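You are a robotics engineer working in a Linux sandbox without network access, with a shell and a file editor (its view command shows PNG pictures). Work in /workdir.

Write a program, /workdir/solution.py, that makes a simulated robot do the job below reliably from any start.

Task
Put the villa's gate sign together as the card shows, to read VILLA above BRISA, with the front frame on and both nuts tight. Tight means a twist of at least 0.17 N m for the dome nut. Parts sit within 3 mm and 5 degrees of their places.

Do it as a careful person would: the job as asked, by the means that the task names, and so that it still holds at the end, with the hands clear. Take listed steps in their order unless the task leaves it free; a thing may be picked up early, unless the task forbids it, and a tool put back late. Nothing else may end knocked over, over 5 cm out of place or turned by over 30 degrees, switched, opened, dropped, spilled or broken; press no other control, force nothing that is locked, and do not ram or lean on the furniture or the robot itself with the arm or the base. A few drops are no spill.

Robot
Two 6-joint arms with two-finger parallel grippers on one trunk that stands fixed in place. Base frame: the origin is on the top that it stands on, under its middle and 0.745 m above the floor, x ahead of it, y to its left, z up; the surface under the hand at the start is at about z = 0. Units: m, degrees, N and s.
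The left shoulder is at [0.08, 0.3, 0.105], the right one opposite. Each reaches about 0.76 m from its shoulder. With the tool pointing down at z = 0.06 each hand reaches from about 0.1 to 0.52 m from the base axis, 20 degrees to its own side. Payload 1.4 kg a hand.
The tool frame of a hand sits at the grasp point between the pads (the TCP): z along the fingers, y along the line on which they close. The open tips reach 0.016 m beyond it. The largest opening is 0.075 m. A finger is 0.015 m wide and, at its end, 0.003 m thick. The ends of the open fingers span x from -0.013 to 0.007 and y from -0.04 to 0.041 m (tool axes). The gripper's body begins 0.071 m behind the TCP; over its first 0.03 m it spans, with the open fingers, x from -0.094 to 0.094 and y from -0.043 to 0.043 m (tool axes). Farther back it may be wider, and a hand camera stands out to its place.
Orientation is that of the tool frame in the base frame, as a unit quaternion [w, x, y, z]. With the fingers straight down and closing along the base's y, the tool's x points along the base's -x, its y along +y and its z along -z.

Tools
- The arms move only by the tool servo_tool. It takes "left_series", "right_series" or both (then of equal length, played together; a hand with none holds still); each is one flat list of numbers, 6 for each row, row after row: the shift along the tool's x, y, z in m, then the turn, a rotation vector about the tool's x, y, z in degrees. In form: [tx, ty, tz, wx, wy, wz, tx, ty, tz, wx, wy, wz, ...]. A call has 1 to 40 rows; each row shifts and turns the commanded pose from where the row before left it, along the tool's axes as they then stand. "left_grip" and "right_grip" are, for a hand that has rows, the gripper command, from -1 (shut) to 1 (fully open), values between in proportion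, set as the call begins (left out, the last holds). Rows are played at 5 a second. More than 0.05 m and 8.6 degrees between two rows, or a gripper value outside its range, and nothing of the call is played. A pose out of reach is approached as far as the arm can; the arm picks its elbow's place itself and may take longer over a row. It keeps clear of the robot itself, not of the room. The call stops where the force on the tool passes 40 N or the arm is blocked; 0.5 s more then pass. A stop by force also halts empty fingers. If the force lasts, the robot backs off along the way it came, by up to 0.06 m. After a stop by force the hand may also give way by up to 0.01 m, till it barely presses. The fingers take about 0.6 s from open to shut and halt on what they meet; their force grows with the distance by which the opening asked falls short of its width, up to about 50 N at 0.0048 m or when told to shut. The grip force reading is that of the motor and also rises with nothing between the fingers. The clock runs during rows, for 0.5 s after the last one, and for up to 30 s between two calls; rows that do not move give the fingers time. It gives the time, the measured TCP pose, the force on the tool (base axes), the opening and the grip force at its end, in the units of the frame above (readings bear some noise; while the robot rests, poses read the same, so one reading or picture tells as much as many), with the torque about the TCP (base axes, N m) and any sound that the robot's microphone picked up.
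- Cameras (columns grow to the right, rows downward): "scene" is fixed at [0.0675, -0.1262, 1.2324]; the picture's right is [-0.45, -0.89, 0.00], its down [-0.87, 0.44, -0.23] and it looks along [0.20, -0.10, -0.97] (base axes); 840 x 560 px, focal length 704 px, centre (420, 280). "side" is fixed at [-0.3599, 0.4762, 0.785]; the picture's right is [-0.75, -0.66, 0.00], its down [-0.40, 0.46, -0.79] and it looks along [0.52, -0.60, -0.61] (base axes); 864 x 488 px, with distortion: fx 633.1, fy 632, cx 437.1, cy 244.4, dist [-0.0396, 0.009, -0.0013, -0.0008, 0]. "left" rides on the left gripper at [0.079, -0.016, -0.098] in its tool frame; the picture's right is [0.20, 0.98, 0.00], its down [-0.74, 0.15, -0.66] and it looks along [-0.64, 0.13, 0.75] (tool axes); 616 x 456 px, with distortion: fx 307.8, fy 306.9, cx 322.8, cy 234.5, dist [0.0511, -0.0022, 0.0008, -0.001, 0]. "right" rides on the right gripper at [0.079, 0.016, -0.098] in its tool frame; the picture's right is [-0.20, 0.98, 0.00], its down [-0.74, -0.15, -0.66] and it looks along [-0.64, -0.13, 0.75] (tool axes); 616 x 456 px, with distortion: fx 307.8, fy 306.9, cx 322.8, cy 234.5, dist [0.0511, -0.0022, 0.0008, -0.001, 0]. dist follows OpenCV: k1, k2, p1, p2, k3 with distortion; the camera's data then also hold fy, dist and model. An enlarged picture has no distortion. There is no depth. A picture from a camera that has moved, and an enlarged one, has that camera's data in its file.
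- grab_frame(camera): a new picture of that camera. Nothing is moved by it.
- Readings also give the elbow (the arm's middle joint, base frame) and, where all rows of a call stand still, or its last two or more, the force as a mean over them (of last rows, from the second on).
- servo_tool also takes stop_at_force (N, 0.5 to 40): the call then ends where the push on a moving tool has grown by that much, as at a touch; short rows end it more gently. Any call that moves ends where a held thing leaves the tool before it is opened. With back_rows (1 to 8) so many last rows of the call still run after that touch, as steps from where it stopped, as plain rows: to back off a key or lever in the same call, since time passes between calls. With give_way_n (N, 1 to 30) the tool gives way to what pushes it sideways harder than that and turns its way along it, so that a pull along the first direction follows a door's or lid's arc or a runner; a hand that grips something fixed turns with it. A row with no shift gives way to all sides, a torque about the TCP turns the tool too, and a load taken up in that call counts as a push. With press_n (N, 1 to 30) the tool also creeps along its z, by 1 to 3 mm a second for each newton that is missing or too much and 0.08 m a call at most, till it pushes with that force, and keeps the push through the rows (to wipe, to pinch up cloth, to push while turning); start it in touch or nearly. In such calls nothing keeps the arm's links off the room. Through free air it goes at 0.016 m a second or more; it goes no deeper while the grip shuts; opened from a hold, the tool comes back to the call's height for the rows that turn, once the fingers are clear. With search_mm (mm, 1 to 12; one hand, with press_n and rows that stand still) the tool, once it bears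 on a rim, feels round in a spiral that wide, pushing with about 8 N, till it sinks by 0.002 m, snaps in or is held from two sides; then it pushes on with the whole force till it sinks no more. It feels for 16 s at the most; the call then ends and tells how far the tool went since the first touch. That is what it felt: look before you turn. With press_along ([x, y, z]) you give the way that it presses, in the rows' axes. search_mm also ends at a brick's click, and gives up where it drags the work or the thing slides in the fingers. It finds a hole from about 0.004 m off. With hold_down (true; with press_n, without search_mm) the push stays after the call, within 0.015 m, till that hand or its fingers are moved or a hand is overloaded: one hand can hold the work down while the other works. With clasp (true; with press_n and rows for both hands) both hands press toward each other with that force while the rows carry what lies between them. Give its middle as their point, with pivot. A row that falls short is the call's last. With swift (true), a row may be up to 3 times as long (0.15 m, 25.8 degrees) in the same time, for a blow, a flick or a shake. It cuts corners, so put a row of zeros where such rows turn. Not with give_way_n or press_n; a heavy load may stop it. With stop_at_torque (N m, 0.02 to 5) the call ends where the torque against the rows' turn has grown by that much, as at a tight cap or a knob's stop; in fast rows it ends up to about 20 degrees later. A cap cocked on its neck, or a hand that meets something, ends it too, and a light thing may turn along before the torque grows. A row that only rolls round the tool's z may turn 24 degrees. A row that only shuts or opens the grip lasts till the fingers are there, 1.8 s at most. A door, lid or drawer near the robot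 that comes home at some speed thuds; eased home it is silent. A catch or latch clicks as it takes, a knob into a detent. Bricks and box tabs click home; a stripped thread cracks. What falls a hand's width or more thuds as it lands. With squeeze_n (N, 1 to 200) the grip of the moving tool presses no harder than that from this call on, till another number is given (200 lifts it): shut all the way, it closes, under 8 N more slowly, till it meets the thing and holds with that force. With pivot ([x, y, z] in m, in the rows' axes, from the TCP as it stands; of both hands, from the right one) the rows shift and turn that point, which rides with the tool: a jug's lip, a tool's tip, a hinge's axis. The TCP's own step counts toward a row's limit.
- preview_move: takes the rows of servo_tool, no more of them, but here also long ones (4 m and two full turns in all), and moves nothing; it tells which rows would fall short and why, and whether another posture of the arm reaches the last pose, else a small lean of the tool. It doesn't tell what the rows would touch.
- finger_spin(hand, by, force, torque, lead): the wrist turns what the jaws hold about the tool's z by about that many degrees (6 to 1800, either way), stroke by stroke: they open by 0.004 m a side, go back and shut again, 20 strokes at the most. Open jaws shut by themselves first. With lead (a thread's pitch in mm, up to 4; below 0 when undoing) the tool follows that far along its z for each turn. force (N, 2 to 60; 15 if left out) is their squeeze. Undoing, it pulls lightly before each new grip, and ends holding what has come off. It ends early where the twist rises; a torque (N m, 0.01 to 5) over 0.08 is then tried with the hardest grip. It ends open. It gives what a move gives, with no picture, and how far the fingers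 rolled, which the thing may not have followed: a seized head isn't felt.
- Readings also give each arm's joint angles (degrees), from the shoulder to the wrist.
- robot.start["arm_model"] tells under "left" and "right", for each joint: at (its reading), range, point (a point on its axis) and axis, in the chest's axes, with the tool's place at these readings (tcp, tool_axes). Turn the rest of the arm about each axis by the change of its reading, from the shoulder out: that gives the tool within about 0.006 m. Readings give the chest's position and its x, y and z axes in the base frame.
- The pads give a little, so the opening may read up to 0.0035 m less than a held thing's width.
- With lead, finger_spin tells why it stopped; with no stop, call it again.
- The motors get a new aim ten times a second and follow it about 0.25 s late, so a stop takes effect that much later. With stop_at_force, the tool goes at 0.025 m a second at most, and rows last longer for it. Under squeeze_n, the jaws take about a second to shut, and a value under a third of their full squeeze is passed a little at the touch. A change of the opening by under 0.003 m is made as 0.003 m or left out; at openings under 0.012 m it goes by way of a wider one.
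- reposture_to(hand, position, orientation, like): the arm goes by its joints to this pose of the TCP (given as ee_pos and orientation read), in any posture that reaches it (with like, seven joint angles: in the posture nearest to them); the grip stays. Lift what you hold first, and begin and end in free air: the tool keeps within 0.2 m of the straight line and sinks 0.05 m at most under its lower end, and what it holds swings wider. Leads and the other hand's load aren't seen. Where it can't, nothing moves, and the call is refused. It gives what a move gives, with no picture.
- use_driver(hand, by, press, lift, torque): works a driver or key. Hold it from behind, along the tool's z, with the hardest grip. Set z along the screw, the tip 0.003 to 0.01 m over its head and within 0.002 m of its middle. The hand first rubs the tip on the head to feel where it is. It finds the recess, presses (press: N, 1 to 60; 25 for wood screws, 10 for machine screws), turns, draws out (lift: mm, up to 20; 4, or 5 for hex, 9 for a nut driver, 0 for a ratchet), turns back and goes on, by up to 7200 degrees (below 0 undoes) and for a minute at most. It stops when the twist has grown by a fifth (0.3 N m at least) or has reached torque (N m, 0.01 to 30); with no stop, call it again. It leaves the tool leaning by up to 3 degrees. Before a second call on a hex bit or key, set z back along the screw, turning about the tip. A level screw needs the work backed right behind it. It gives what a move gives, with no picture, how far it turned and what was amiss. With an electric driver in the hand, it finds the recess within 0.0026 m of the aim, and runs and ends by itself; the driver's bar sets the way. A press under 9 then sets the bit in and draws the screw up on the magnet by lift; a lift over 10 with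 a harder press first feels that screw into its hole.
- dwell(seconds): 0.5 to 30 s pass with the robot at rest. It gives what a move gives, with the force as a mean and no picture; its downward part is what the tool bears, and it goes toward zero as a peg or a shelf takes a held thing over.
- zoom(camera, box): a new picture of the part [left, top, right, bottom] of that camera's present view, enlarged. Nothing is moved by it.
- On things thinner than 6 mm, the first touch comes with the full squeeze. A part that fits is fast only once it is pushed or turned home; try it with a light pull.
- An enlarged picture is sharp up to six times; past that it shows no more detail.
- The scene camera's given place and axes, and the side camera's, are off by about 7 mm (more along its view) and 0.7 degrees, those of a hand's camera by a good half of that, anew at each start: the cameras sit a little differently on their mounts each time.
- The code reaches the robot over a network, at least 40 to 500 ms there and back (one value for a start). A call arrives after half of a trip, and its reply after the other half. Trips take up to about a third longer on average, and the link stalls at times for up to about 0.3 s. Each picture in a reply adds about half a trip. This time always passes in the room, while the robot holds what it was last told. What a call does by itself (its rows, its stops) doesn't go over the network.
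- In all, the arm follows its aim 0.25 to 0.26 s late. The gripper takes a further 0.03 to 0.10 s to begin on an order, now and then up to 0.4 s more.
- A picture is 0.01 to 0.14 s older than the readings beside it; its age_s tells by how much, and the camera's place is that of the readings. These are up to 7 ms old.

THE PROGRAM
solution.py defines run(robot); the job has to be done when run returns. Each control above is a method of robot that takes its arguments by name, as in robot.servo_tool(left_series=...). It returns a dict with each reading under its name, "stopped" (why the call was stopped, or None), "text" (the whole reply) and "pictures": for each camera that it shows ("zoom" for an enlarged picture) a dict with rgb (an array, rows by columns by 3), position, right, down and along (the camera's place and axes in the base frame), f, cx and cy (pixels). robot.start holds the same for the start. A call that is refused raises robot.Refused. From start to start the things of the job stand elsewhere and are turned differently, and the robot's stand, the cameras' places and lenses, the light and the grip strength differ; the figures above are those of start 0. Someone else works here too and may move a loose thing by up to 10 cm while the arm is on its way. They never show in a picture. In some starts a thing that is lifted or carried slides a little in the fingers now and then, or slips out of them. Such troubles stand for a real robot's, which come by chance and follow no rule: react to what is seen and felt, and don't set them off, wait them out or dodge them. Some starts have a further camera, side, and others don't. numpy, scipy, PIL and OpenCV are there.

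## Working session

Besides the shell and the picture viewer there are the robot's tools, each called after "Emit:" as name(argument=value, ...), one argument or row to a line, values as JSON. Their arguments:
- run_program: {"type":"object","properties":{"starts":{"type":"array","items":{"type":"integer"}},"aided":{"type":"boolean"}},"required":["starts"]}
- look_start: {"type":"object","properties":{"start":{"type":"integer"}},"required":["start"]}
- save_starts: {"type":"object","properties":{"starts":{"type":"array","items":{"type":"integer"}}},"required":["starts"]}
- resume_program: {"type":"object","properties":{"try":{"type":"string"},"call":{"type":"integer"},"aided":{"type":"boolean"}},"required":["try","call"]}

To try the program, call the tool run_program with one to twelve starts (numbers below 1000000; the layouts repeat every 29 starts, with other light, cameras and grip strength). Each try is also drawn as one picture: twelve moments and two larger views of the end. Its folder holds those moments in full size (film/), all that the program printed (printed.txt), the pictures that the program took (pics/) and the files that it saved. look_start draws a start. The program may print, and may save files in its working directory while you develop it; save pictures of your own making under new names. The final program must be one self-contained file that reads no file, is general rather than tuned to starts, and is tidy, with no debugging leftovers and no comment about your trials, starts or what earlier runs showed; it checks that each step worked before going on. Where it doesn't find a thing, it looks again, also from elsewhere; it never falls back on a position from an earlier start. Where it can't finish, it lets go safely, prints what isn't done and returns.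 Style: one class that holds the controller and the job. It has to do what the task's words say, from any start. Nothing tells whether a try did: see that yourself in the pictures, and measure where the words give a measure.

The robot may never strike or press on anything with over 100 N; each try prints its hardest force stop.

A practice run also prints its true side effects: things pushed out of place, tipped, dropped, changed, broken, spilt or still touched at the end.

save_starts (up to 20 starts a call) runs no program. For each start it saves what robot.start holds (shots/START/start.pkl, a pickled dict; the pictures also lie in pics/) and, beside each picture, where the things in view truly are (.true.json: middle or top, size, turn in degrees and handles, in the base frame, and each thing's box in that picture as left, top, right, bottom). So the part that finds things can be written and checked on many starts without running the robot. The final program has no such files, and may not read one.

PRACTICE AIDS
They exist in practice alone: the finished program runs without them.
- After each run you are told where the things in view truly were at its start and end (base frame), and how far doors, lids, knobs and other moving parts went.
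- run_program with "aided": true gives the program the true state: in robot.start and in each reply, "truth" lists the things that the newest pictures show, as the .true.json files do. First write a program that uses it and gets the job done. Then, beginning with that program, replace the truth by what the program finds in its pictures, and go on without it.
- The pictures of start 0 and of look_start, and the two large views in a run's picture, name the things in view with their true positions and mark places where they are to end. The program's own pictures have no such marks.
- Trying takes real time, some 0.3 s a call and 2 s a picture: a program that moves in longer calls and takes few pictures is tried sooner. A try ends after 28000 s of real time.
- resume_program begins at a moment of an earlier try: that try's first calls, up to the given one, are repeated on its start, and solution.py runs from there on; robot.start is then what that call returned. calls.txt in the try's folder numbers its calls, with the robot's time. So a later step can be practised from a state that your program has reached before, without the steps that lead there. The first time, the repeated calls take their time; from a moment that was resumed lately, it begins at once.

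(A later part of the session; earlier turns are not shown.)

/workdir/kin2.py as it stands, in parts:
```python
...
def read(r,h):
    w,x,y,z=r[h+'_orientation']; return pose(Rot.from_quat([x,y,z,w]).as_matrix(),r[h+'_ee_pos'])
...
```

```bash
cd /workdir; sed -n 741,1068p parts/d_class.py; cat parts/z_debug.py; cat build.py
```

```text
        slots = []
        for row in (0, 1):
            empty = [i for i in range(5) if (row, i) not in self.tiles]
            slots += [(row, i) for i in sorted({empty[0], empty[-1]})] if empty else []
        return slots

    def slot_cost(self, slot):
        """Starting a row from its second end is a last resort, as its last tile then goes between two others."""
        row, i = slot
        laid = [k for r, k in self.tiles if r == row]
        return 12 * (bool(laid) and i - 1 not in laid and i + 1 not in laid)

    def lay_tile(self, hand, slot, place):
        """Lowers the held tile into its row a little clear of its neighbour and then slides it up against that."""
        row, i = slot
        part = self.held
        low = max([T[0, 3] + 30 for (r, k), T in self.tiles.items() if r == row and k < i], default=15 - TRAY_END)
        high = min([T[0, 3] - 30 for (r, k), T in self.tiles.items() if r == row and k > i], default=TRAY_END - 15)
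        left, right = (k in (-1, 5) or (row, k) in self.tiles for k in (i - 1, i + 1))
        if left and right:
            entries = (low + high) / 2 + np.array([0.4, 1.2, -0.4, 1.8, -1]) * (1 if i > 2 else -1)
        else:
            entries = low + np.array([3, 5, 7]) if left else high - np.array([3, 5, 7])
        place = self.slot_pose(slot, entries[0])
        self.note(f"slot {slot} low {low:.2f} high {high:.2f}")  #D
        self.carry(hand, place)
        self.hover(hand, lambda: self.tool_for(place), 24, 3, lambda: self.watch(hand, 4))
        for entry in entries:
            place = self.slot_pose(slot, entry)
            self.hover(hand, lambda: self.tool_for(place), 12, 0.6 if left and right else 0.8, lambda: self.watch(hand, 4))
            lift = max(WALL_TOP - PLATE_TOP - self.tips_over_load(), 0)
            if self.sink(hand, self.tool_for(shift(z=lift) @ place)) < 1.8:
                break
        else:
            raise RuntimeError("the tile does not go down into its row")
        push = 0 if left == right else low - entry - 6 if left else high - entry + 6
        self.nudge(hand, *[self.sign["pose"][:3, :3] @ (push * aside / 3, 0, -down)
                           for aside, down in ((1, 0), (2, 0), (3, 1), (3, 2.5), (2, 2.5))])
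        self.watch(hand, 4)  #D
        self.note(f"before release {v6(inverse(place) @ self.on_sign(hand))} lift {lift:.1f}")  #D
        self.release(hand, 6)
        self.check_tile(hand, part, slot)

    def check_tile(self, hand, part, slot):
        view = self.look(hand)
        self.sight(hand, self.sign, 6, view)
        for other, guess in [(slot, self.slot_pose(slot))] + [item for item in self.tiles.items() if item[0][0] == slot[0]]:
            T, share, count = locate(view, laid_tile_edges, self.sign["pose"] @ guess, 4, (3, 3, 1.5, 2, 0.7, 3))
            T = inverse(self.sign["pose"]) @ T
            off = to_vector(inverse(self.slot_pose(other)) @ T)
            self.note(f"tile {other} off {off / (1, 1, 1, DEG, DEG, DEG)} {share:.2f} {count}", view if other == slot else None, [(laid_tile_edges, self.sign["pose"] @ T)])  #D
            seen = share > 0.5 and count > 40
            if seen and (np.abs(off) < (3.2, 1.5, 1.6, 2.8 * DEG, 4 * DEG, 3 * DEG)).all():
                self.tiles[other] = level(T, PLATE_TOP)
            elif seen or other == slot:
                self.tiles.pop(other, None)
                raise RuntimeError("a tile does not lie flat in its place")
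        self.loose = [other for other in self.loose if other is not part]

    def fit_frame(self, hand, _, place):
        """Lowers the held frame until both its eyes are well down the studs, lets it go and checks that it lies flat."""
        part = self.held
        self.carry(hand, place)
        self.hover(hand, lambda: self.tool_for(place), 30, 3, lambda: self.watch(hand, 4), STUD_X)
        for _ in range(4):
            self.hover(hand, lambda: self.tool_for(place), 17, 0.7, lambda: self.watch(hand, 4), STUD_X)
            self.sink(hand, self.tool_for(shift(z=max(-self.tips_over_load(), 0)) @ place))
            self.watch(hand, 4)
            self.note(f"frame at {v6(inverse(place) @ self.on_sign(hand))}")  #D
            if apply(self.on_sign(hand), box((-STUD_X, STUD_X), (0,)))[:, 2].max() < BOSS_TOP + 8:
                break
            self.rise(hand, 12)
        else:
            raise RuntimeError("the frame does not go over the studs")
        self.release(hand, 10)
        view = self.look(hand)
        self.frame = place
        self.sight(hand, self.sign, 6, view)
        T, share, count = locate(view, frame_edges, self.sign["pose"] @ place, 4, (2, 2, 4, 3, 3, 2))
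        off = to_vector(inverse(self.sign["pose"] @ place) @ T)
        self.note(f"frame off {off / (1, 1, 1, DEG, DEG, DEG)} {share:.2f} {count}", view, [(frame_edges, T)])  #D
        if share < 0.3 or (np.abs(off) > (4, 3, 3.5, 3 * DEG, 2 * DEG, 2 * DEG)).any():
            self.frame = None
            raise RuntimeError("the frame does not lie flat on the sign")
        self.loose = [other for other in self.loose if other is not part]

    def wrench(self, end, yaw, z):
        """Tool poses with the fingertips round a stud at a height."""
        return self.sign["pose"] @ flat(STUD_X * end, 0, yaw, z) @ DOWN @ shift(z=-TIP)

    def stroke(self, hand, end):
        """The widest clockwise arc about a stud that a hand can follow, as a list of turns."""
        yaws = np.arange(0, -720, -7) * DEG
        q = self.joints_for(hand, self.wrench(end, yaws, NUT_SEAT + 8))
        fine = leeway(q) > 12 * DEG
        fine[fine] = self.room(hand, q[fine], self.surroundings(), hand_points(44, 25)) > 6
        return max(np.split(yaws, np.flatnonzero(~fine)), key=len)[1:]

    def twist(self, hand, end, angles, **options):
        """Turns the hand about a stud through angles, following the thread. Tells whether a torque stop ended it."""
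        axis = self.sign["pose"] @ shift(STUD_X * end)
        path = self.joints_for(hand, axis @ flat(0, 0, angles, angles / (2 * np.pi)) @ inverse(axis) @ self.tool(hand))
        path = path[np.logical_and.accumulate(leeway(path) > DEG)]
        return len(path) > 0 and self.play(hand, path + self.aim[hand] - self.joints(hand), **options)

    def touch_stud(self, hand, place, tolerance):
        """Presses the held nut lightly down at a place over a stud. Returns how high the fingertips then are."""
        self.hover(hand, lambda: self.tool_for(place), 4, tolerance, lambda: self.watch(hand, 4), 12)
        self.sink(hand, self.tool_for(shift(z=-5.5) @ place))
        return self.tip_height(hand)

    def start_nut(self, hand, end, _):
        """Sets the held nut on its stud and gives it a first turn.

        The nut's face first feels the stud's top. That tells how far along the camera's line of sight the nut really
        is, and it shows afterward whether the nut has dropped onto the thread.
        """
        part, yaws = self.held, self.stroke(hand, end)
        place = flat(STUD_X * end, 0, yaws[0] - yaw_of(inverse(part["hold"]) @ DOWN), STUD_TOP)
        self.carry(hand, place)
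        self.hover(hand, lambda: self.tool_for(place), 16, 3, lambda: self.watch(hand, 4), 12)
        top = self.touch_stud(hand, shift(7.5 * end) @ place, 1.2)
        nut = self.tool(hand) @ part["hold"]
        ray, error = (nut - self.eye(hand))[:3, 3], np.clip(self.on_sign(hand)[2, 3] - STUD_TOP + 0.3, -2.5, 2.5)
        part["hold"] = inverse(self.tool(hand)) @ pose(p=-ray * error / ray[2]) @ nut
        self.trace(f"depth error {error:.2f}")  #D
        for x, y in ((0, 0), (0, 0), (0.8, 0), (-0.8, 0), (0, 0.8), (0, -0.8)):
            self.rise(hand, 6)
            drop = top - self.touch_stud(hand, shift(x, y) @ place, 0.5)
            self.trace(f"drop {drop:.2f}")  #D
            if drop > 1.4:
                break
        else:
            raise RuntimeError("the nut does not go onto its stud")
        self.held, self.nuts[end] = None, False
        self.loose = [other for other in self.loose if other is not part]
        self.twist(hand, end, yaws[1:] - yaws[0], stop_at_torque=0.15)
        self.grip(hand, 44)
        self.wind(hand, end)

    def nut_height(self, hand, end, guess):
        """Measures how high the nut sits on its stud."""
        view = self.look(hand, apply(self.sign["pose"], [(STUD_X * end, 0, guess + 9)])[0], 26)
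        T, share, count = locate(view, nut_edges, self.sign["pose"] @ shift(STUD_X * end, 0, guess), 4, (0.4, 0.4, 3, 0.01, 0.01, 0.01))
        x, y, z = (inverse(self.sign["pose"]) @ T)[:3, 3]
        self.note(f"nut at {x:.2f} {y:.2f} {z:.2f} {share:.2f} {count} sign {v6(self.sign['pose'])[[0, 1, 5]]}", view, [(nut_edges, T)])  #D
        if share < 0.4 or np.hypot(x - STUD_X * end, y) > 3:
            del self.nuts[end]
            raise RuntimeError("the nut is not on its stud")
        return z

    def wind(self, hand, end):
        """Winds a nut down its stud stroke by stroke, with open fingers on each way back, and pulls it tight."""
        yaws, heights, idle, stopped = self.stroke(hand, end), [STUD_TOP - 2.5], [0.05], False
        for _ in range(8 + round(2200 * DEG / np.ptp(yaws))):
            def goal():
                return self.wrench(end, yaws[0], heights[-1] + 4)

            def look():
                self.sight(hand, self.sign, 5)

            back = self.joints_for(hand, self.wrench(end, yaws[::-2], heights[-1] + 12))
            back = back[back[:, 5] < self.joints(hand)[5]]
            self.arrive(hand, list(back + self.lag[hand]) + [self.posture(hand, goal()) + self.lag[hand]], 12, 1)
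            look()
            heights.append(self.nut_height(hand, end, heights[-1] - 0.5))
            if self.miss(hand, goal(), 12) > 1.2:
                self.hover(hand, goal, 0, 1.2, look, 12)
            seated = heights[-1] < NUT_SEAT + 2.5 and (stopped or heights[-1] > heights[-2] - 0.12)
            self.grip(hand, 0, 6, 200 if seated else 15)
            if seated:
                self.nuts[end] = self.tighten(hand, end, np.clip(np.median(idle), 0, 0.25))
            else:
                stopped = self.twist(hand, end, yaws[1:] - yaws[0], stop_at_torque=0.15)
                idle += [] if stopped else [self.torque(hand)]
                self.trace(f"stroke stopped {stopped} J6 {self.joints(hand)[5] / DEG:.0f} t6 {self.torque(hand):.2f} M {self.reading[hand + '_wrist_torque']} F {self.reading[hand + '_force']} w {self.opening(hand):.1f}")  #D
            self.grip(hand, 44)
            if self.nuts[end]:
                return self.rise(hand)
        raise RuntimeError("the nut does not get tight")

    def torque(self, hand):
        """The twist about the wrist's last axis, where the friction of the other joints does not enter."""
        wrist = self.read_pose(hand) @ inverse(FLANGE)
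        lever = (self.read_pose(hand) - wrist)[:3, 3] / 1000
        return -(self.reading[hand + "_wrist_torque"] + np.cross(lever, self.reading[hand + "_force"])) @ wrist[:3, 0]

    def tighten(self, hand, end, friction):
        """Turns in small steps until the twist is well over what is asked, or the sign itself begins to turn."""
        before, twists = yaw_of(self.sign["pose"]), [0]
        for _ in range(30):
            self.twist(hand, end, np.array([-2, -2]) * DEG)
            twists.append(self.torque(hand) - friction)
            self.trace(f"tighten J6 {self.joints(hand)[5] / DEG:.1f} t6 {self.torque(hand):.2f} - {friction:.2f} M {self.reading[hand + '_wrist_torque']} F {self.reading[hand + '_force']} sign {v6(self.sign['pose'])[[0, 1, 5]]}")  #D
            if np.mean(twists[-2:]) > TIGHT:
                return True
            if twists[-1] > 0.2:
                self.sight(hand, self.sign, 5)
                if np.sin(before - yaw_of(self.sign["pose"])) > 2 * DEG:
                    return True
        return False

    def resume_nut(self, end):
        """Comes back to a nut that is on its stud but not yet tight."""
        hand = max(SIDE, key=lambda hand: len(self.stroke(hand, end)))
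        self.take_turn(hand)
        self.travel(hand, self.posture(hand, self.wrench(end, self.stroke(hand, end)[0], STUD_TOP + HOVER)), 44)
        self.sight(hand, self.sign, 25)
        self.wind(hand, end)

    # ---- the order of work

    def jobs(self):
        """What may be mounted next: (part, its places on the sign, the step, the step's argument, extra cost by hand)."""
        if len(self.tiles) < 10:
            return [(part, [self.slot_pose(slot)], self.lay_tile, slot, dict.fromkeys(SIDE, self.slot_cost(slot)))
                    for slot in self.open_slots() for part in self.loose if part["letter"] == WORDS[slot[0]][slot[1]]]
        if self.frame is None:
            return [(part, flat(0, 0, np.array([0, np.pi]), BOSS_TOP), self.fit_frame, None, dict.fromkeys(SIDE, 0))
                    for part in self.loose if part["kind"] == "frame"]
        for part in self.loose:
            if part["kind"] == "toppled nut":
                angle = 60 * DEG if part["tilt"] < 105 * DEG else min(part["tilt"] - 90 * DEG, 86 * DEG)
                tipped = self.stages(part, self.heights([part]))[::7] @ shift(z=BELLY) @ turn(1, -angle) @ shift(z=-BELLY)
                return [(part, inverse(self.sign["pose"]) @ tipped, None, None, dict.fromkeys(SIDE, 0))]
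        strokes = {(hand, end): len(self.stroke(hand, end)) for hand in SIDE for end in (1, -1)}
        return [(part, flat(STUD_X * end, 0, np.arange(0, 360, 15) * DEG, STUD_TOP), self.start_nut, end,
                 {hand: 300 / strokes[hand, end] - 10 if strokes[hand, end] > 9 else np.inf for hand in SIDE})
                for part in self.loose if part["kind"] == "nut" for end in (1, -1) if end not in self.nuts]

    def stray(self, part):
        """Whether a loose part lies on the sign, where it is in the way."""
        x, y, _ = (inverse(self.sign["pose"]) @ part["pose"])[:3, 3]
        return abs(x) < 100 + 15 * (part["kind"] != "frame") and abs(y) < 72 and part["pose"][2, 3] > 2

    def next_move(self):
        """The cheapest move that the present step of the job allows, with the way to finish it."""
        sign = self.sign["pose"] = self.sign["mapped"]
        moves, detours = [], []
        strays = [(part, [np.eye(4)], None, None, dict.fromkeys(SIDE, np.inf)) for part in self.loose
                  if self.stray(part) and part["kind"] != "frame"]
        for part, places, finish, where, extra in strays or self.jobs():
            goals, heights = sign @ np.array(places), self.heights([part])
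            move, picks, ends = self.plan(part, goals, heights, extra)
            moves.append((move, part, finish, where))
            detours.append((min(cost.min() for cost in picks.values()), (part, goals, heights, picks, ends), finish, where))
        for least, problem, finish, where in sorted(detours, key=lambda item: item[0]):
            if least + 11 < min(move[0] for move, *_ in moves):
                moves.append((self.detour(*problem), problem[0], finish, where))
        best = min(moves, key=lambda item: item[0][0], default=[[np.inf]])
        if not np.isfinite(best[0][0]):
            raise RuntimeError("not found: " + ", ".join(self.missing()) if self.missing() else "no part is within reach")
        return best

    def advance(self):
        self.sign["pose"] = self.sign["mapped"]
        for end, tight in self.nuts.items():
            if not tight:
                return self.resume_nut(end)
        (cost, hand, grasp, target, final), part, finish, where = self.next_move()
        self.note(f"== {part['kind']} {part['letter']} at {np.round(v6(part['pose'])[[0, 1, 2, 5]])} {hand} cost {cost:.1f} grasp {grasp['width']} {grasp['cost']:.1f} to {where if final and finish != self.fit_frame else np.round(v6(target)[[0, 1, 5]])}", loud=True)  #D
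        self.take_turn(hand)
        tool = part["pose"] @ grasp["tool"]
        if not any(other == hand and np.allclose(tool, T) for other, T, _ in self.avoided):
            self.avoided.append((hand, tool, self.penalty(hand, tool)))
            if self.avoided[-1][2]:
                self.trace(f"penalty {self.avoided[-1][2]}")  #D
                return
        self.avoided.append((hand, tool, 25))
        self.pick(hand, part, grasp)
        if not self.held:
            return
        self.avoided[-1] = hand, target @ grasp["tool"], 8
        if final and finish:
            finish(hand, where, inverse(self.sign["mapped"]) @ target)
        else:
            self.set_down(hand, target)
        self.avoided.pop()

    def let_go(self):
        """Sets down whatever is held and lifts both hands clear."""
        troubles = RuntimeError, self.robot.Refused
        for _ in range(3):
            with suppress(*troubles):
                if self.held:
                    self.put_aside(self.held["hand"])
        if self.held:
            hand = self.held["hand"]
            with suppress(*troubles):
                load = apply(self.tool(hand) @ self.held["hold"], UNDERSIDE[self.held["kind"]])
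                self.sink(hand, shift(z=-max(headroom(self.heights([self.held]), load), 0)) @ self.tool(hand))
            with suppress(*troubles):
                self.release(hand, 12)
        for hand in SIDE:
            with suppress(*troubles):
                if self.tip_height(hand) < HOVER:
                    if self.reading[hand + "_finger_force"] > 5:
                        self.grip(hand, min(self.opening(hand) + 12, 75))
                    self.rise(hand)

    def undone(self):
        tiles, tight = len(self.tiles), sum(self.nuts.values())
        return ([f"{10 - tiles} tiles"] * (tiles < 10) + ["the frame"] * (self.frame is None)
                + [f"{2 - tight} nuts"] * (tight < 2))

    def run(self):
        """Works on until the job is done, or until many moves and setbacks have brought no headway."""
        best, idle, surveyed = 0, 0, False
        while self.undone() and idle < 60:
            try:
                (self.advance if surveyed else self.survey)()
                idle, surveyed = idle + 1, True
            except (RuntimeError, self.robot.Refused) as trouble:
                print("Setback:", trouble)
                self.note(f"SETBACK {trouble}")  #D
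                idle, surveyed = idle + 5, False
                self.let_go()
            mounted = len(self.tiles) + (self.frame is not None) + len(self.nuts) + sum(self.nuts.values())
            if mounted > best:
                best, idle = mounted, 0
        for hand in SIDE:
            with suppress(RuntimeError, self.robot.Refused):
                self.park(hand)
        print("Not done: " + ", ".join(self.undone()) if self.undone() else "The sign is together and both nuts are tight.")


def run(robot):
    GateSign(robot).run()


import pickle, os, time, sys
np.set_printoptions(precision=2, suppress=True, linewidth=200)
def v6(T): return to_vector(T) / (1, 1, 1, DEG, DEG, DEG)
def _overlay(view, items, gamma=.7):
    im = (255 * (view['image'][..., 2::-1] / 255.) ** gamma).astype(np.uint8).copy()
    im[view['hidden'] > 0] = im[view['hidden'] > 0] // 4 * 3 + np.array([50, 0, 0], np.uint8)
    for model, T in items:
        pts, n, tg, good = find_edges(view, T, model, .7)
        if not len(pts): continue
        uv, d = project(view, apply(T, pts)); e = np.abs(((tg - uv) * n).sum(1)) * d / view['f']
        for p, g, ee, dd in zip(uv, good, e, d):
            cv2.circle(im, tuple(int(a) for a in (p - .5) * 16), 18, (0, 255, 0) if g and ee < 2.5 * np.hypot(.5 * dd / view['f'], .1) else (0, 0, 255), -1, cv2.LINE_AA, 4)
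    return im
def _trace(self, text):
    with open('trace.txt', 'a') as f: f.write(f"{self.count if hasattr(self,'count') else 0} {self.reading.get('clock', 0):.0f}s {text}\n")
def _note(self, text, view=None, items=(), loud=False, chart=False):
    self.notes = getattr(self, 'notes', 0) + 1
    _trace(self, (f'[{self.notes}] ' if view is not None or chart else '') + text)
    if loud and getattr(self, 'verbose', False): print(text)
    if view is not None:
        im = _overlay(view, items); cv2.putText(im, f'{self.notes} {text[:12]}', (4, 16), 0, .5, (0, 0, 255), 1, cv2.LINE_AA)
        cv2.imwrite(f'n{self.notes:04d}.jpg', im, [cv2.IMWRITE_JPEG_QUALITY, 85])
    if chart:
        H = self.heights(); im = cv2.applyColorMap(np.uint8(np.minimum(np.sqrt(H) * 16, 255)), cv2.COLORMAP_JET)
        cv2.imwrite(f'n{self.notes:04d}.jpg', np.ascontiguousarray(np.swapaxes(im, 0, 1)[::-1, ::-1]))
    if loud or chart:
        state = {k: v for k, v in self.__dict__.items() if k not in ('robot', 'fixtures', 'lens', 'reading', 'scenery') and not callable(v)}
        state['scenery'] = cv2.imencode('.png', np.nan_to_num(self.scenery, nan=999).astype(np.uint16))[1]
        pickle.dump(state, open(f"state{self.count:04d}.pkl", 'wb'))
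GateSign.note, GateSign.trace = _note, _trace
def _odd(self, reply):
    usual = ('left_', 'right_', 'clock', 'chest', 'text', 'pictures', 'stopped', 'truth')
    extra = {k: str(v)[:90] for k, v in reply.items() if not k.startswith(usual) and 'allow a turn' not in k and 'every row' not in k and 'times; it' not in k}
    if extra or reply.get('stopped'): self.trace(f"ODD {extra} {reply.get('stopped')}")
    if os.path.exists('/workdir/verbose'): self.trace(reply['text'])
GateSign.odd = _odd
_init = GateSign.__init__
def _resume(self, robot):
    path = '/workdir/resume.txt'
    if robot.start.get('clock', 0) > 1 and os.path.exists(path):
        d, n = open(path).read().split()[:2]
        first = pickle.load(open(f'{d}/first.pkl', 'rb')); start = robot.start
        class R: pass
        r = R(); r.start = first; _init(self, r); self.robot = robot
        self.__dict__.update(pickle.load(open(f'{d}/state{int(n):04d}.pkl', 'rb')))
        for part in self.loose + [self.sign]:
            part.setdefault('cover', None); part['tilt'] = part.get('tilt', 0) * (part['kind'] == 'toppled nut')
        self.fixtures = robot_heights(self.feet)
        s = cv2.imdecode(self.scenery, -1).astype(np.float32); s[s == 999] = np.nan; self.scenery = s
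        self.reading.update(robot.servo_tool(left_series=[0.] * 6)); self.count += 1
        survey = self.survey
        def skip(): del self.survey
        self.survey = skip
    else:
        first = robot.start; _init(self, robot)
    pickle.dump({k: v for k, v in first.items() if k != 'truth'}, open('first.pkl', 'wb'))
GateSign.__init__ = _resume
import sys,re,glob
final='final' in sys.argv
s=''.join(open(f).read() for f in sorted(glob.glob('/workdir/parts/*.py')) if not (final and 'z_debug' in f))
if final: s=''.join(l for l in s.splitlines(True) if not l.rstrip().endswith('#D'))
compile(s,'solution.py','exec'); open('/workdir/solution.py','w').write(s); print(len(s.splitlines()),'lines')
```

```bash
cd /workdir; ls resume.txt 2>/dev/null; ls runs | tail -4; wc -l solution.py; d=$(ls -d runs/041_start19*); grep -n "spots frame\|seen frame\|survey" $d/trace.txt | head -50; sed -n 1,22p $d/trace.txt | cut -c1-220
```

```text
040_start18
040_start19
040_start8
041_start19
1788 solution.py
28:420 637s spots frame [(0.46, 268, 84), (0.29, 112, 52), (0.27, 680, 288)]
29:421 637s [279] seen frame None [ 265.01   83.11   15.48   11.16   -0.96 -170.37] share 0.73 182 letter 1.00 1.00
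35:423 637s [282] survey: missing {}
55:441 673s spots frame [(0.28, 344, 136), (0.27, 680, 288)]
56:442 673s [291] seen frame None [341.62 142.26  36.08 -12.38  13.01 -80.38] share 0.33 58 letter 1.00 1.00
57:443 673s [292] seen frame None [681.1  283.56 -18.69  -0.79   0.56 -88.37] share 0.16 50 letter 1.00 1.00
58:444 673s [293] seen frame on sign None [324.73 164.73  54.29  -7.05   3.87 -90.07] share 0.34 107 letter 1.00 1.00
68:451 686s spots frame [(0.28, 344, 136), (0.27, 680, 292), (0.25, 32, -392)]
69:452 686s [296] seen frame None [340.56 142.08  35.88 -10.34  11.   -79.95] share 0.36 61 letter 1.00 1.00
70:453 686s [297] seen frame None [684.27 292.33 -30.74  -0.4    0.2  -91.54] share 0.15 46 letter 1.00 1.00
71:454 686s [298] seen frame None [  34.26 -391.33    8.49    0.23    0.01  -91.1 ] share 0.09 25 letter 1.00 1.00
72:455 686s [299] seen frame on sign None [324.68 164.78  54.83  -6.94   3.62 -90.1 ] share 0.33 104 letter 1.00 1.00
77:460 696s spots frame [(0.28, 344, 136), (0.27, 680, 288), (0.27, 340, 488), (0.27, 28, -388)]
78:461 696s [300] seen frame None [341.14 141.14  27.94  -9.24   9.33 -80.05] share 0.39 68 letter 1.00 1.00
79:462 696s [301] seen frame None [684.56 283.84 -31.96  -0.4    0.56 -88.59] share 0.16 51 letter 1.00 1.00
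80:463 696s [302] seen frame None [ 339.68  482.1    10.14    0.23   -0.1  -147.81] share 0.12 39 letter 1.00 1.00
81:464 696s [303] seen frame None [  29.47 -384.96    7.62    0.52    0.16 -103.14] share 0.11 32 letter 1.00 1.00
82:465 696s [304] seen frame on sign None [324.71 164.77  54.92  -7.13   3.77 -90.1 ] share 0.34 107 letter 1.00 1.00
87:470 711s spots frame []
90:473 715s spots frame []
93:476 720s spots frame []
96:479 724s spots frame [(0.28, 348, 140), (0.26, 28, 348)]
97:480 724s [305] seen frame None [337.85 137.98  20.02  -4.01  -3.16 -77.81] share 0.69 104 letter 1.00 1.00
98:480 724s [306] survey: missing {}
118:498 756s spots frame [(0.41, 296, 100), (0.27, 680, 288), (0.26, 208, -28)]
119:499 756s [315] seen frame None [ 297.89  104.36   17.12    1.53   -0.03 -124.66] share 0.79 190 letter 1.00 1.00
125:501 756s [318] survey: missing {}
145:520 794s spots frame [(0.27, 680, 288), (0.26, 340, 144)]
146:521 794s [327] seen frame None [685.54 284.   -35.63  -0.22   0.23 -88.71] share 0.18 55 letter 1.00 1.00
147:522 794s [328] seen frame None [333.99 146.73  25.33  -1.13  -0.29 -93.04] share 0.69 86 letter 1.00 1.00
153:524 794s [331] survey: missing {}
176:545 834s spots frame [(0.47, 420, 160), (0.27, 680, 288)]
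177:546 834s [341] seen frame None [407.4  159.71  13.36  10.11   1.57 179.44] share 0.70 180 letter 1.00 1.00
183:548 834s [344] survey: missing {}
204:566 868s spots frame [(0.46, 400, 160), (0.27, 680, 288)]
205:567 868s [353] seen frame None [404.03 161.5   13.1   10.13   1.38 179.38] share 0.69 185 letter 1.00 1.00
211:569 868s [356] survey: missing {}
395 588s == frame None at [ 192.  -64.    0. -150.] left cost 1.1 grasp 13.8 0.0 to [329. 159.  90.]
395 588s routes right [-142.   15.   72.   82.   90.    0.] worst 0
397 597s lag [-0.55 -0.17 -0.86  0.11 -0.75 -0.27] was [-0.45  0.47  0.04 -0.1  -0.36 -0.29]
397 597s routes left [-65.  26.  87.  67.  93. -94.] worst 0
398 597s routes left [-65.  26.  87.  67.  93. -94.] worst 0
401 607s lag [-0.09  0.34  0.55 -0.68 -0.13 -0.  ] was [-0.25  0.25  0.25 -0.25 -0.25 -0.25]
402 607s [269] sight frame moved [ 1.39  3.4   1.23  0.16 -0.57  0.15] 0.84 177
403 609s lag [-0.29  0.2   0.43 -0.35 -0.3  -0.35] was [-0.25  0.25  0.25 -0.25 -0.25 -0.25]
404 609s [270] sight frame moved [-0.54 -0.46 -0.11 -0.05 -0.07  0.  ] 0.94 195
404 609s hover 15: miss 1.03 [ 0.52 -0.9  -0.58  0.08 -0.02  0.07]
405 612s sunk to [-0.36 -0.72 -0.18  0.29  0.04  0.07]
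407 613s [271] grip moved it [-1.16  0.3   0.07  0.04  0.09  0.06] 0.91; planned [-0.51 -0.05 -0.23 -0.17 -0.01  0.12]
407 613s gripped 13.9 force 53.9
409 616s [273] hold frame changed [-0.58  0.03 -0.2  -0.25  0.02  0.12] 0.92 164
409 616s routes left [-10.  -9. 125.  64.  93.  11.] worst 0
411 619s ODD {} stopped in row 11 (left hand): the held thing left the tool; the commanded pose is now the measured one
411 619s SETBACK the left arm was stopped: stopped in row 11 (left hand): the held thing left the tool; the commanded pose is now the measured one
411 619s == frame None at [ 193.  -67.    1. -149.] left cost 1.9 grasp 13.8 0.4 to [329. 159. -90.]
411 619s routes left [-73.  28.  83.  67. 101.  77.] worst 0
412 619s routes left [-73.  28.  83.  67. 101.  77.] worst 0
414 626s lag [-0.22  0.43  0.2  -0.18 -0.22 -0.02] was [-0.27  0.22  0.34 -0.3  -0.27 -0.3 ]
415 626s [276] sight frame moved [ 35.99 -20.8    3.56  -6.39   3.97   0.67] 0.09 20
```

```bash
cd /workdir; python3 build.py final; python3 - <<'E'
import re,ast
s=open('solution.py').read()
L=s.splitlines()
import collections
print(collections.Counter(min(len(l)//10*10,150) for l in L if len(l)>=110))
t=ast.parse(s)
names=set()
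for n in ast.walk(t):
    if isinstance(n,(ast.FunctionDef,)): names.add(n.name)
for n in t.body:
    if isinstance(n,ast.Assign):
        for x in ast.walk(n.targets[0]):
            if isinstance(x,ast.Name): names.add(x.id)
for n in sorted(names):
    c=len(re.findall(r'\b'+n+r'\b',s))
    if c<2: print('unused',n)
# unused locals / args
for f in ast.walk(t):
    if isinstance(f,ast.FunctionDef):
        st={x.id for x in ast.walk(f) if isinstance(x,ast.Name) and isinstance(x.ctx,ast.Store)}|{a.arg for a in f.args.args}
        ld={x.id for x in ast.walk(f) if isinstance(x,ast.Name) and isinstance(x.ctx,ast.Load)}
        u=st-ld-{'_','self'}
        if u: print(f.name,u)
        if f.end_lineno-f.lineno>28: print('long',f.name,f.end_lineno-f.lineno)
attrs=collections.Counter(re.findall(r'self\.(\w+)',s)); print([a for a,c in attrs.items() if c<2 and a not in names])
E
python3 -m pyflakes --version; python3 -m black --version; python3 build.py
grep -l "left the tool\|slipped\|has slid" runs/0{3,4}*/trace.txt | wc -l; for f in runs/0{2,3,4}*/trace.txt; do awk -v f=$f '/== /{k=$4} /SETBACK/ && (/left the tool/||/slipped/||/has slid/){print k}' $f; done | sort | uniq -c
```

```text
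1696 lines
Counter({110: 100, 120: 44, 130: 4, 150: 1})
unused __init__
tile_edges {'eye'}
finger_edges {'eye'}
long scenery 35
long identify 29
long survey 29
long pick 29
fit_frame {'count'}
nut_height {'count'}
advance {'cost'}
[]
1788 lines
13
      5 frame
      6 nut
      8 tile
      2 toppled
python3.13: No module named pyflakes
python3.13: No module named black
```

```bash
cd /workdir; for f in parts/a_geom.py parts/b_vision.py parts/c_grasp.py parts/d_class.py; do awk -v f=$f 'length($0)>120 && $0 !~ /#D$/ {print substr(f,7,1) NR": "$0}' $f; done; cat ed.py
```

```text
b11: NUT_PROFILE = [(12, 0), (12.5, 0.5), (12.8, 1.6), (12.8, 9.8), (12.5, 11.3), (12, 11.8), (9.2, 15), (7.3, 16.6), (4, 18)]
b37:     return a + np.linspace(inset, 1 - inset, count)[:, None] * (b - a), np.tile((b - a) / np.linalg.norm(b - a), (count, 1))
b133:     before, points, after = np.stack([np.interp(marks, length, column, period=length[-1]) for column in body[ring].T], -1)
b144:     return joined([skyline(line(a, b, 16, 0.1), [(0, 0), (0, 5)], eye) for a, b in zip(corners, corners[1:])], DARK_INSIDE)
b151:                             (5.4, 2.9, 16.6), (5.5, 7.8, -11), (5.6, 16.4, -31.8)]) * (1, s, 1) + (0, s * opening / 2, 0)
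b215:     """A picture with its lens and pose, cues that are low on blue, on iron and on brass, and a mask of what to ignore."""
b350:             T = T @ to_pose(np.linalg.solve(prior + weighted @ J, weighted @ error - prior @ to_vector(inverse(guess) @ T)))
b391:             cv2.polylines(drawn, [np.round((np.array(stroke) + (13, 14)) * 10).astype(np.int32)], False, 1, int(width * 10))
c13: HAND_BODY = np.vstack([box(np.linspace(-94, 6, 5), (-44, -22, 0, 22, 44), (-70, -100)), box((63, 95), (-30, 0, 30), (-82, -114)),
c21:     fingers = [box(np.linspace(far, 6, 3), np.outer((1, -1), (width / 2 + 2.6, opening / 2, opening / 2 + thick)).ravel(), (z,))
c33:              "points": hand_points(opening, width), "closed": hand_points(width + 4, width), "cost": cost + (lean / 12) ** 2, "mounts": mounts and abs(lean) <= most}
c38:     "tile": make_grasps([((0, 0, 5.2), yaw, 58, opening, cost, True, 24) for yaw in (0, 180) for opening, cost in ((72, 0), (64, 2))]
c42:     "nut": make_grasps([((0, 0, 2.8), yaw, 25.5, 42, 0, True, 0) for yaw in range(0, 360, 15)], (0, 10, -10, 20, -20, 30, -30)),
c46:                           for y, width, cost in ((0, 13.8, 0), (65.35, 10.7, 5), (-65.35, 10.7, 5))], (0, 8, -8, 16, -16, 24, -24)),
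d81:         miss = to_vector(inverse(mapped) @ self.true_pose(hand, q, errors + np.vstack([0 * ARM_DOUBT, steps])) @ relative)
d144:         sizes = np.maximum(np.linalg.norm(moves[:, :3], axis=1), np.linalg.norm(moves[:, 3:], axis=1) * step / (7 * DEG))
d199:         self.call("servo_tool", **{hand + "_series": [0.0] * 6 * rows, hand + "_grip": float(opening / 37.5 - 1)}, squeeze_n=squeeze)
d205:         return np.minimum(headroom(heights, apply(self.true_pose(hand, q), points), HAND_MARGIN), headroom(heights, arm, 10))
d213:             stations = [q + rise * (RAISED - q) * (0, 1, 1, 1, 1, 0) for q, rise in zip((now, goal + RUN_UP), rises)] + [goal]
d225:         """A long move. The command drifts a little with every call, so it is reckoned anew from the readings afterward."""
d253:         goals = self.joints_for(hand, np.array([self.above(self.tool(hand), height) for height in np.linspace(0, lift, 6)]))
d273:         picture = self.call("zoom", camera=camera, box=np.round(np.r_[middle - half, middle + half]).astype(int).tolist())
d322:         T, share, count = max((locate(view, model, start, 6 + lean, slack) for start in starts), key=lambda result: result[2])
d344:         wanted = Counter(letter for row, word in enumerate(WORDS) for i, letter in enumerate(word) if (row, i) not in self.tiles)
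d358:             places = spot(self.uncluttered(view, look), look, REST_TOP * (look == "frame on rest"), (-80, 680, -780, 780))
d397:                 elif part and (part["letter"] or kind) in self.missing() and all(gap(part["pose"], T) > 9 for T in taken):
d438:         """A map of how high the robot, the pots and the card stand. What no camera has shown counts as high as a pot."""
d456:                 paint(heights, T, disc(STUD_X * end, 0, 13 if end in self.nuts else 4), STUD_TOP + 15 * (end in self.nuts), 0)
d483:             places = [S for look in LOOKS if look.split()[0] == kind for _, S in spot(view, look, guess[2, 3], bounds)[:2]]
d487:         if share < 0.45 or count < 20 or (kind == "tile" and rough and read_letter(view, T)[0] not in (part["letter"], None)):
d491:             self.errors[hand], self.doubt[hand], _ = self.corrected(hand, self.errors[hand], self.doubt[hand], *sighting)
d549:             end = self.effort(hand, goals, grasps, heights, "closed", 4) + [0 if grasp["mounts"] else np.inf for grasp in grasps]
d647:         steps = [away * step + (0, 0, 3) for step in range(5, 60, 5) if height_at(heights, face + away * (step - 5)).any()]
d665:                 locate(view, model, tool @ shift(z=12) @ turn(1, angle * DEG) @ shift(z=-12) @ part["hold"], 10, (5,) * 6)
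d672:         if np.linalg.norm(slid[3:]) > 12 * DEG or abs(slid[2]) > 3.5 + 4 * (kind == "frame") or np.hypot(*slid[:2]) > 12:
d770:             self.hover(hand, lambda: self.tool_for(place), 12, 0.6 if left and right else 0.8, lambda: self.watch(hand, 4))
d787:         for other, guess in [(slot, self.slot_pose(slot))] + [item for item in self.tiles.items() if item[0][0] == slot[0]]:
d801:         """Lowers the held frame until both its eyes are well down the studs, lets it go and checks that it lies flat."""
d884:         T, share, count = locate(view, nut_edges, self.sign["pose"] @ shift(STUD_X * end, 0, guess), 4, (0.4, 0.4, 3, 0.01, 0.01, 0.01))
d954:         """What may be mounted next: (part, its places on the sign, the step, the step's argument, extra cost by hand)."""
d964:                 tipped = self.stages(part, self.heights([part]))[::7] @ shift(z=BELLY) @ turn(1, -angle) @ shift(z=-BELLY)
d986:             detours.append((min(cost.min() for cost in picks.values()), (part, goals, heights, picks, ends), finish, where))
d992:             raise RuntimeError("not found: " + ", ".join(self.missing()) if self.missing() else "no part is within reach")
d1064:         print("Not done: " + ", ".join(self.undone()) if self.undone() else "The sign is together and both nuts are tight.")
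A,B,C,D=['/workdir/parts/'+f for f in ('a_geom.py','b_vision.py','c_grasp.py','d_class.py')]
def sub(path, old, new):
    s=open(path).read(); assert s.count(old)==1, (path, s.count(old), old[:70]); open(path,'w').write(s.replace(old,new))
def between(path, a, b, new):
    s=open(path).read(); assert s.count(a)==1,(a,s.count(a)); i=s.index(a); j=s.index(b,i) if b else len(s); open(path,'w').write(s[:i]+new+s[j:])
```

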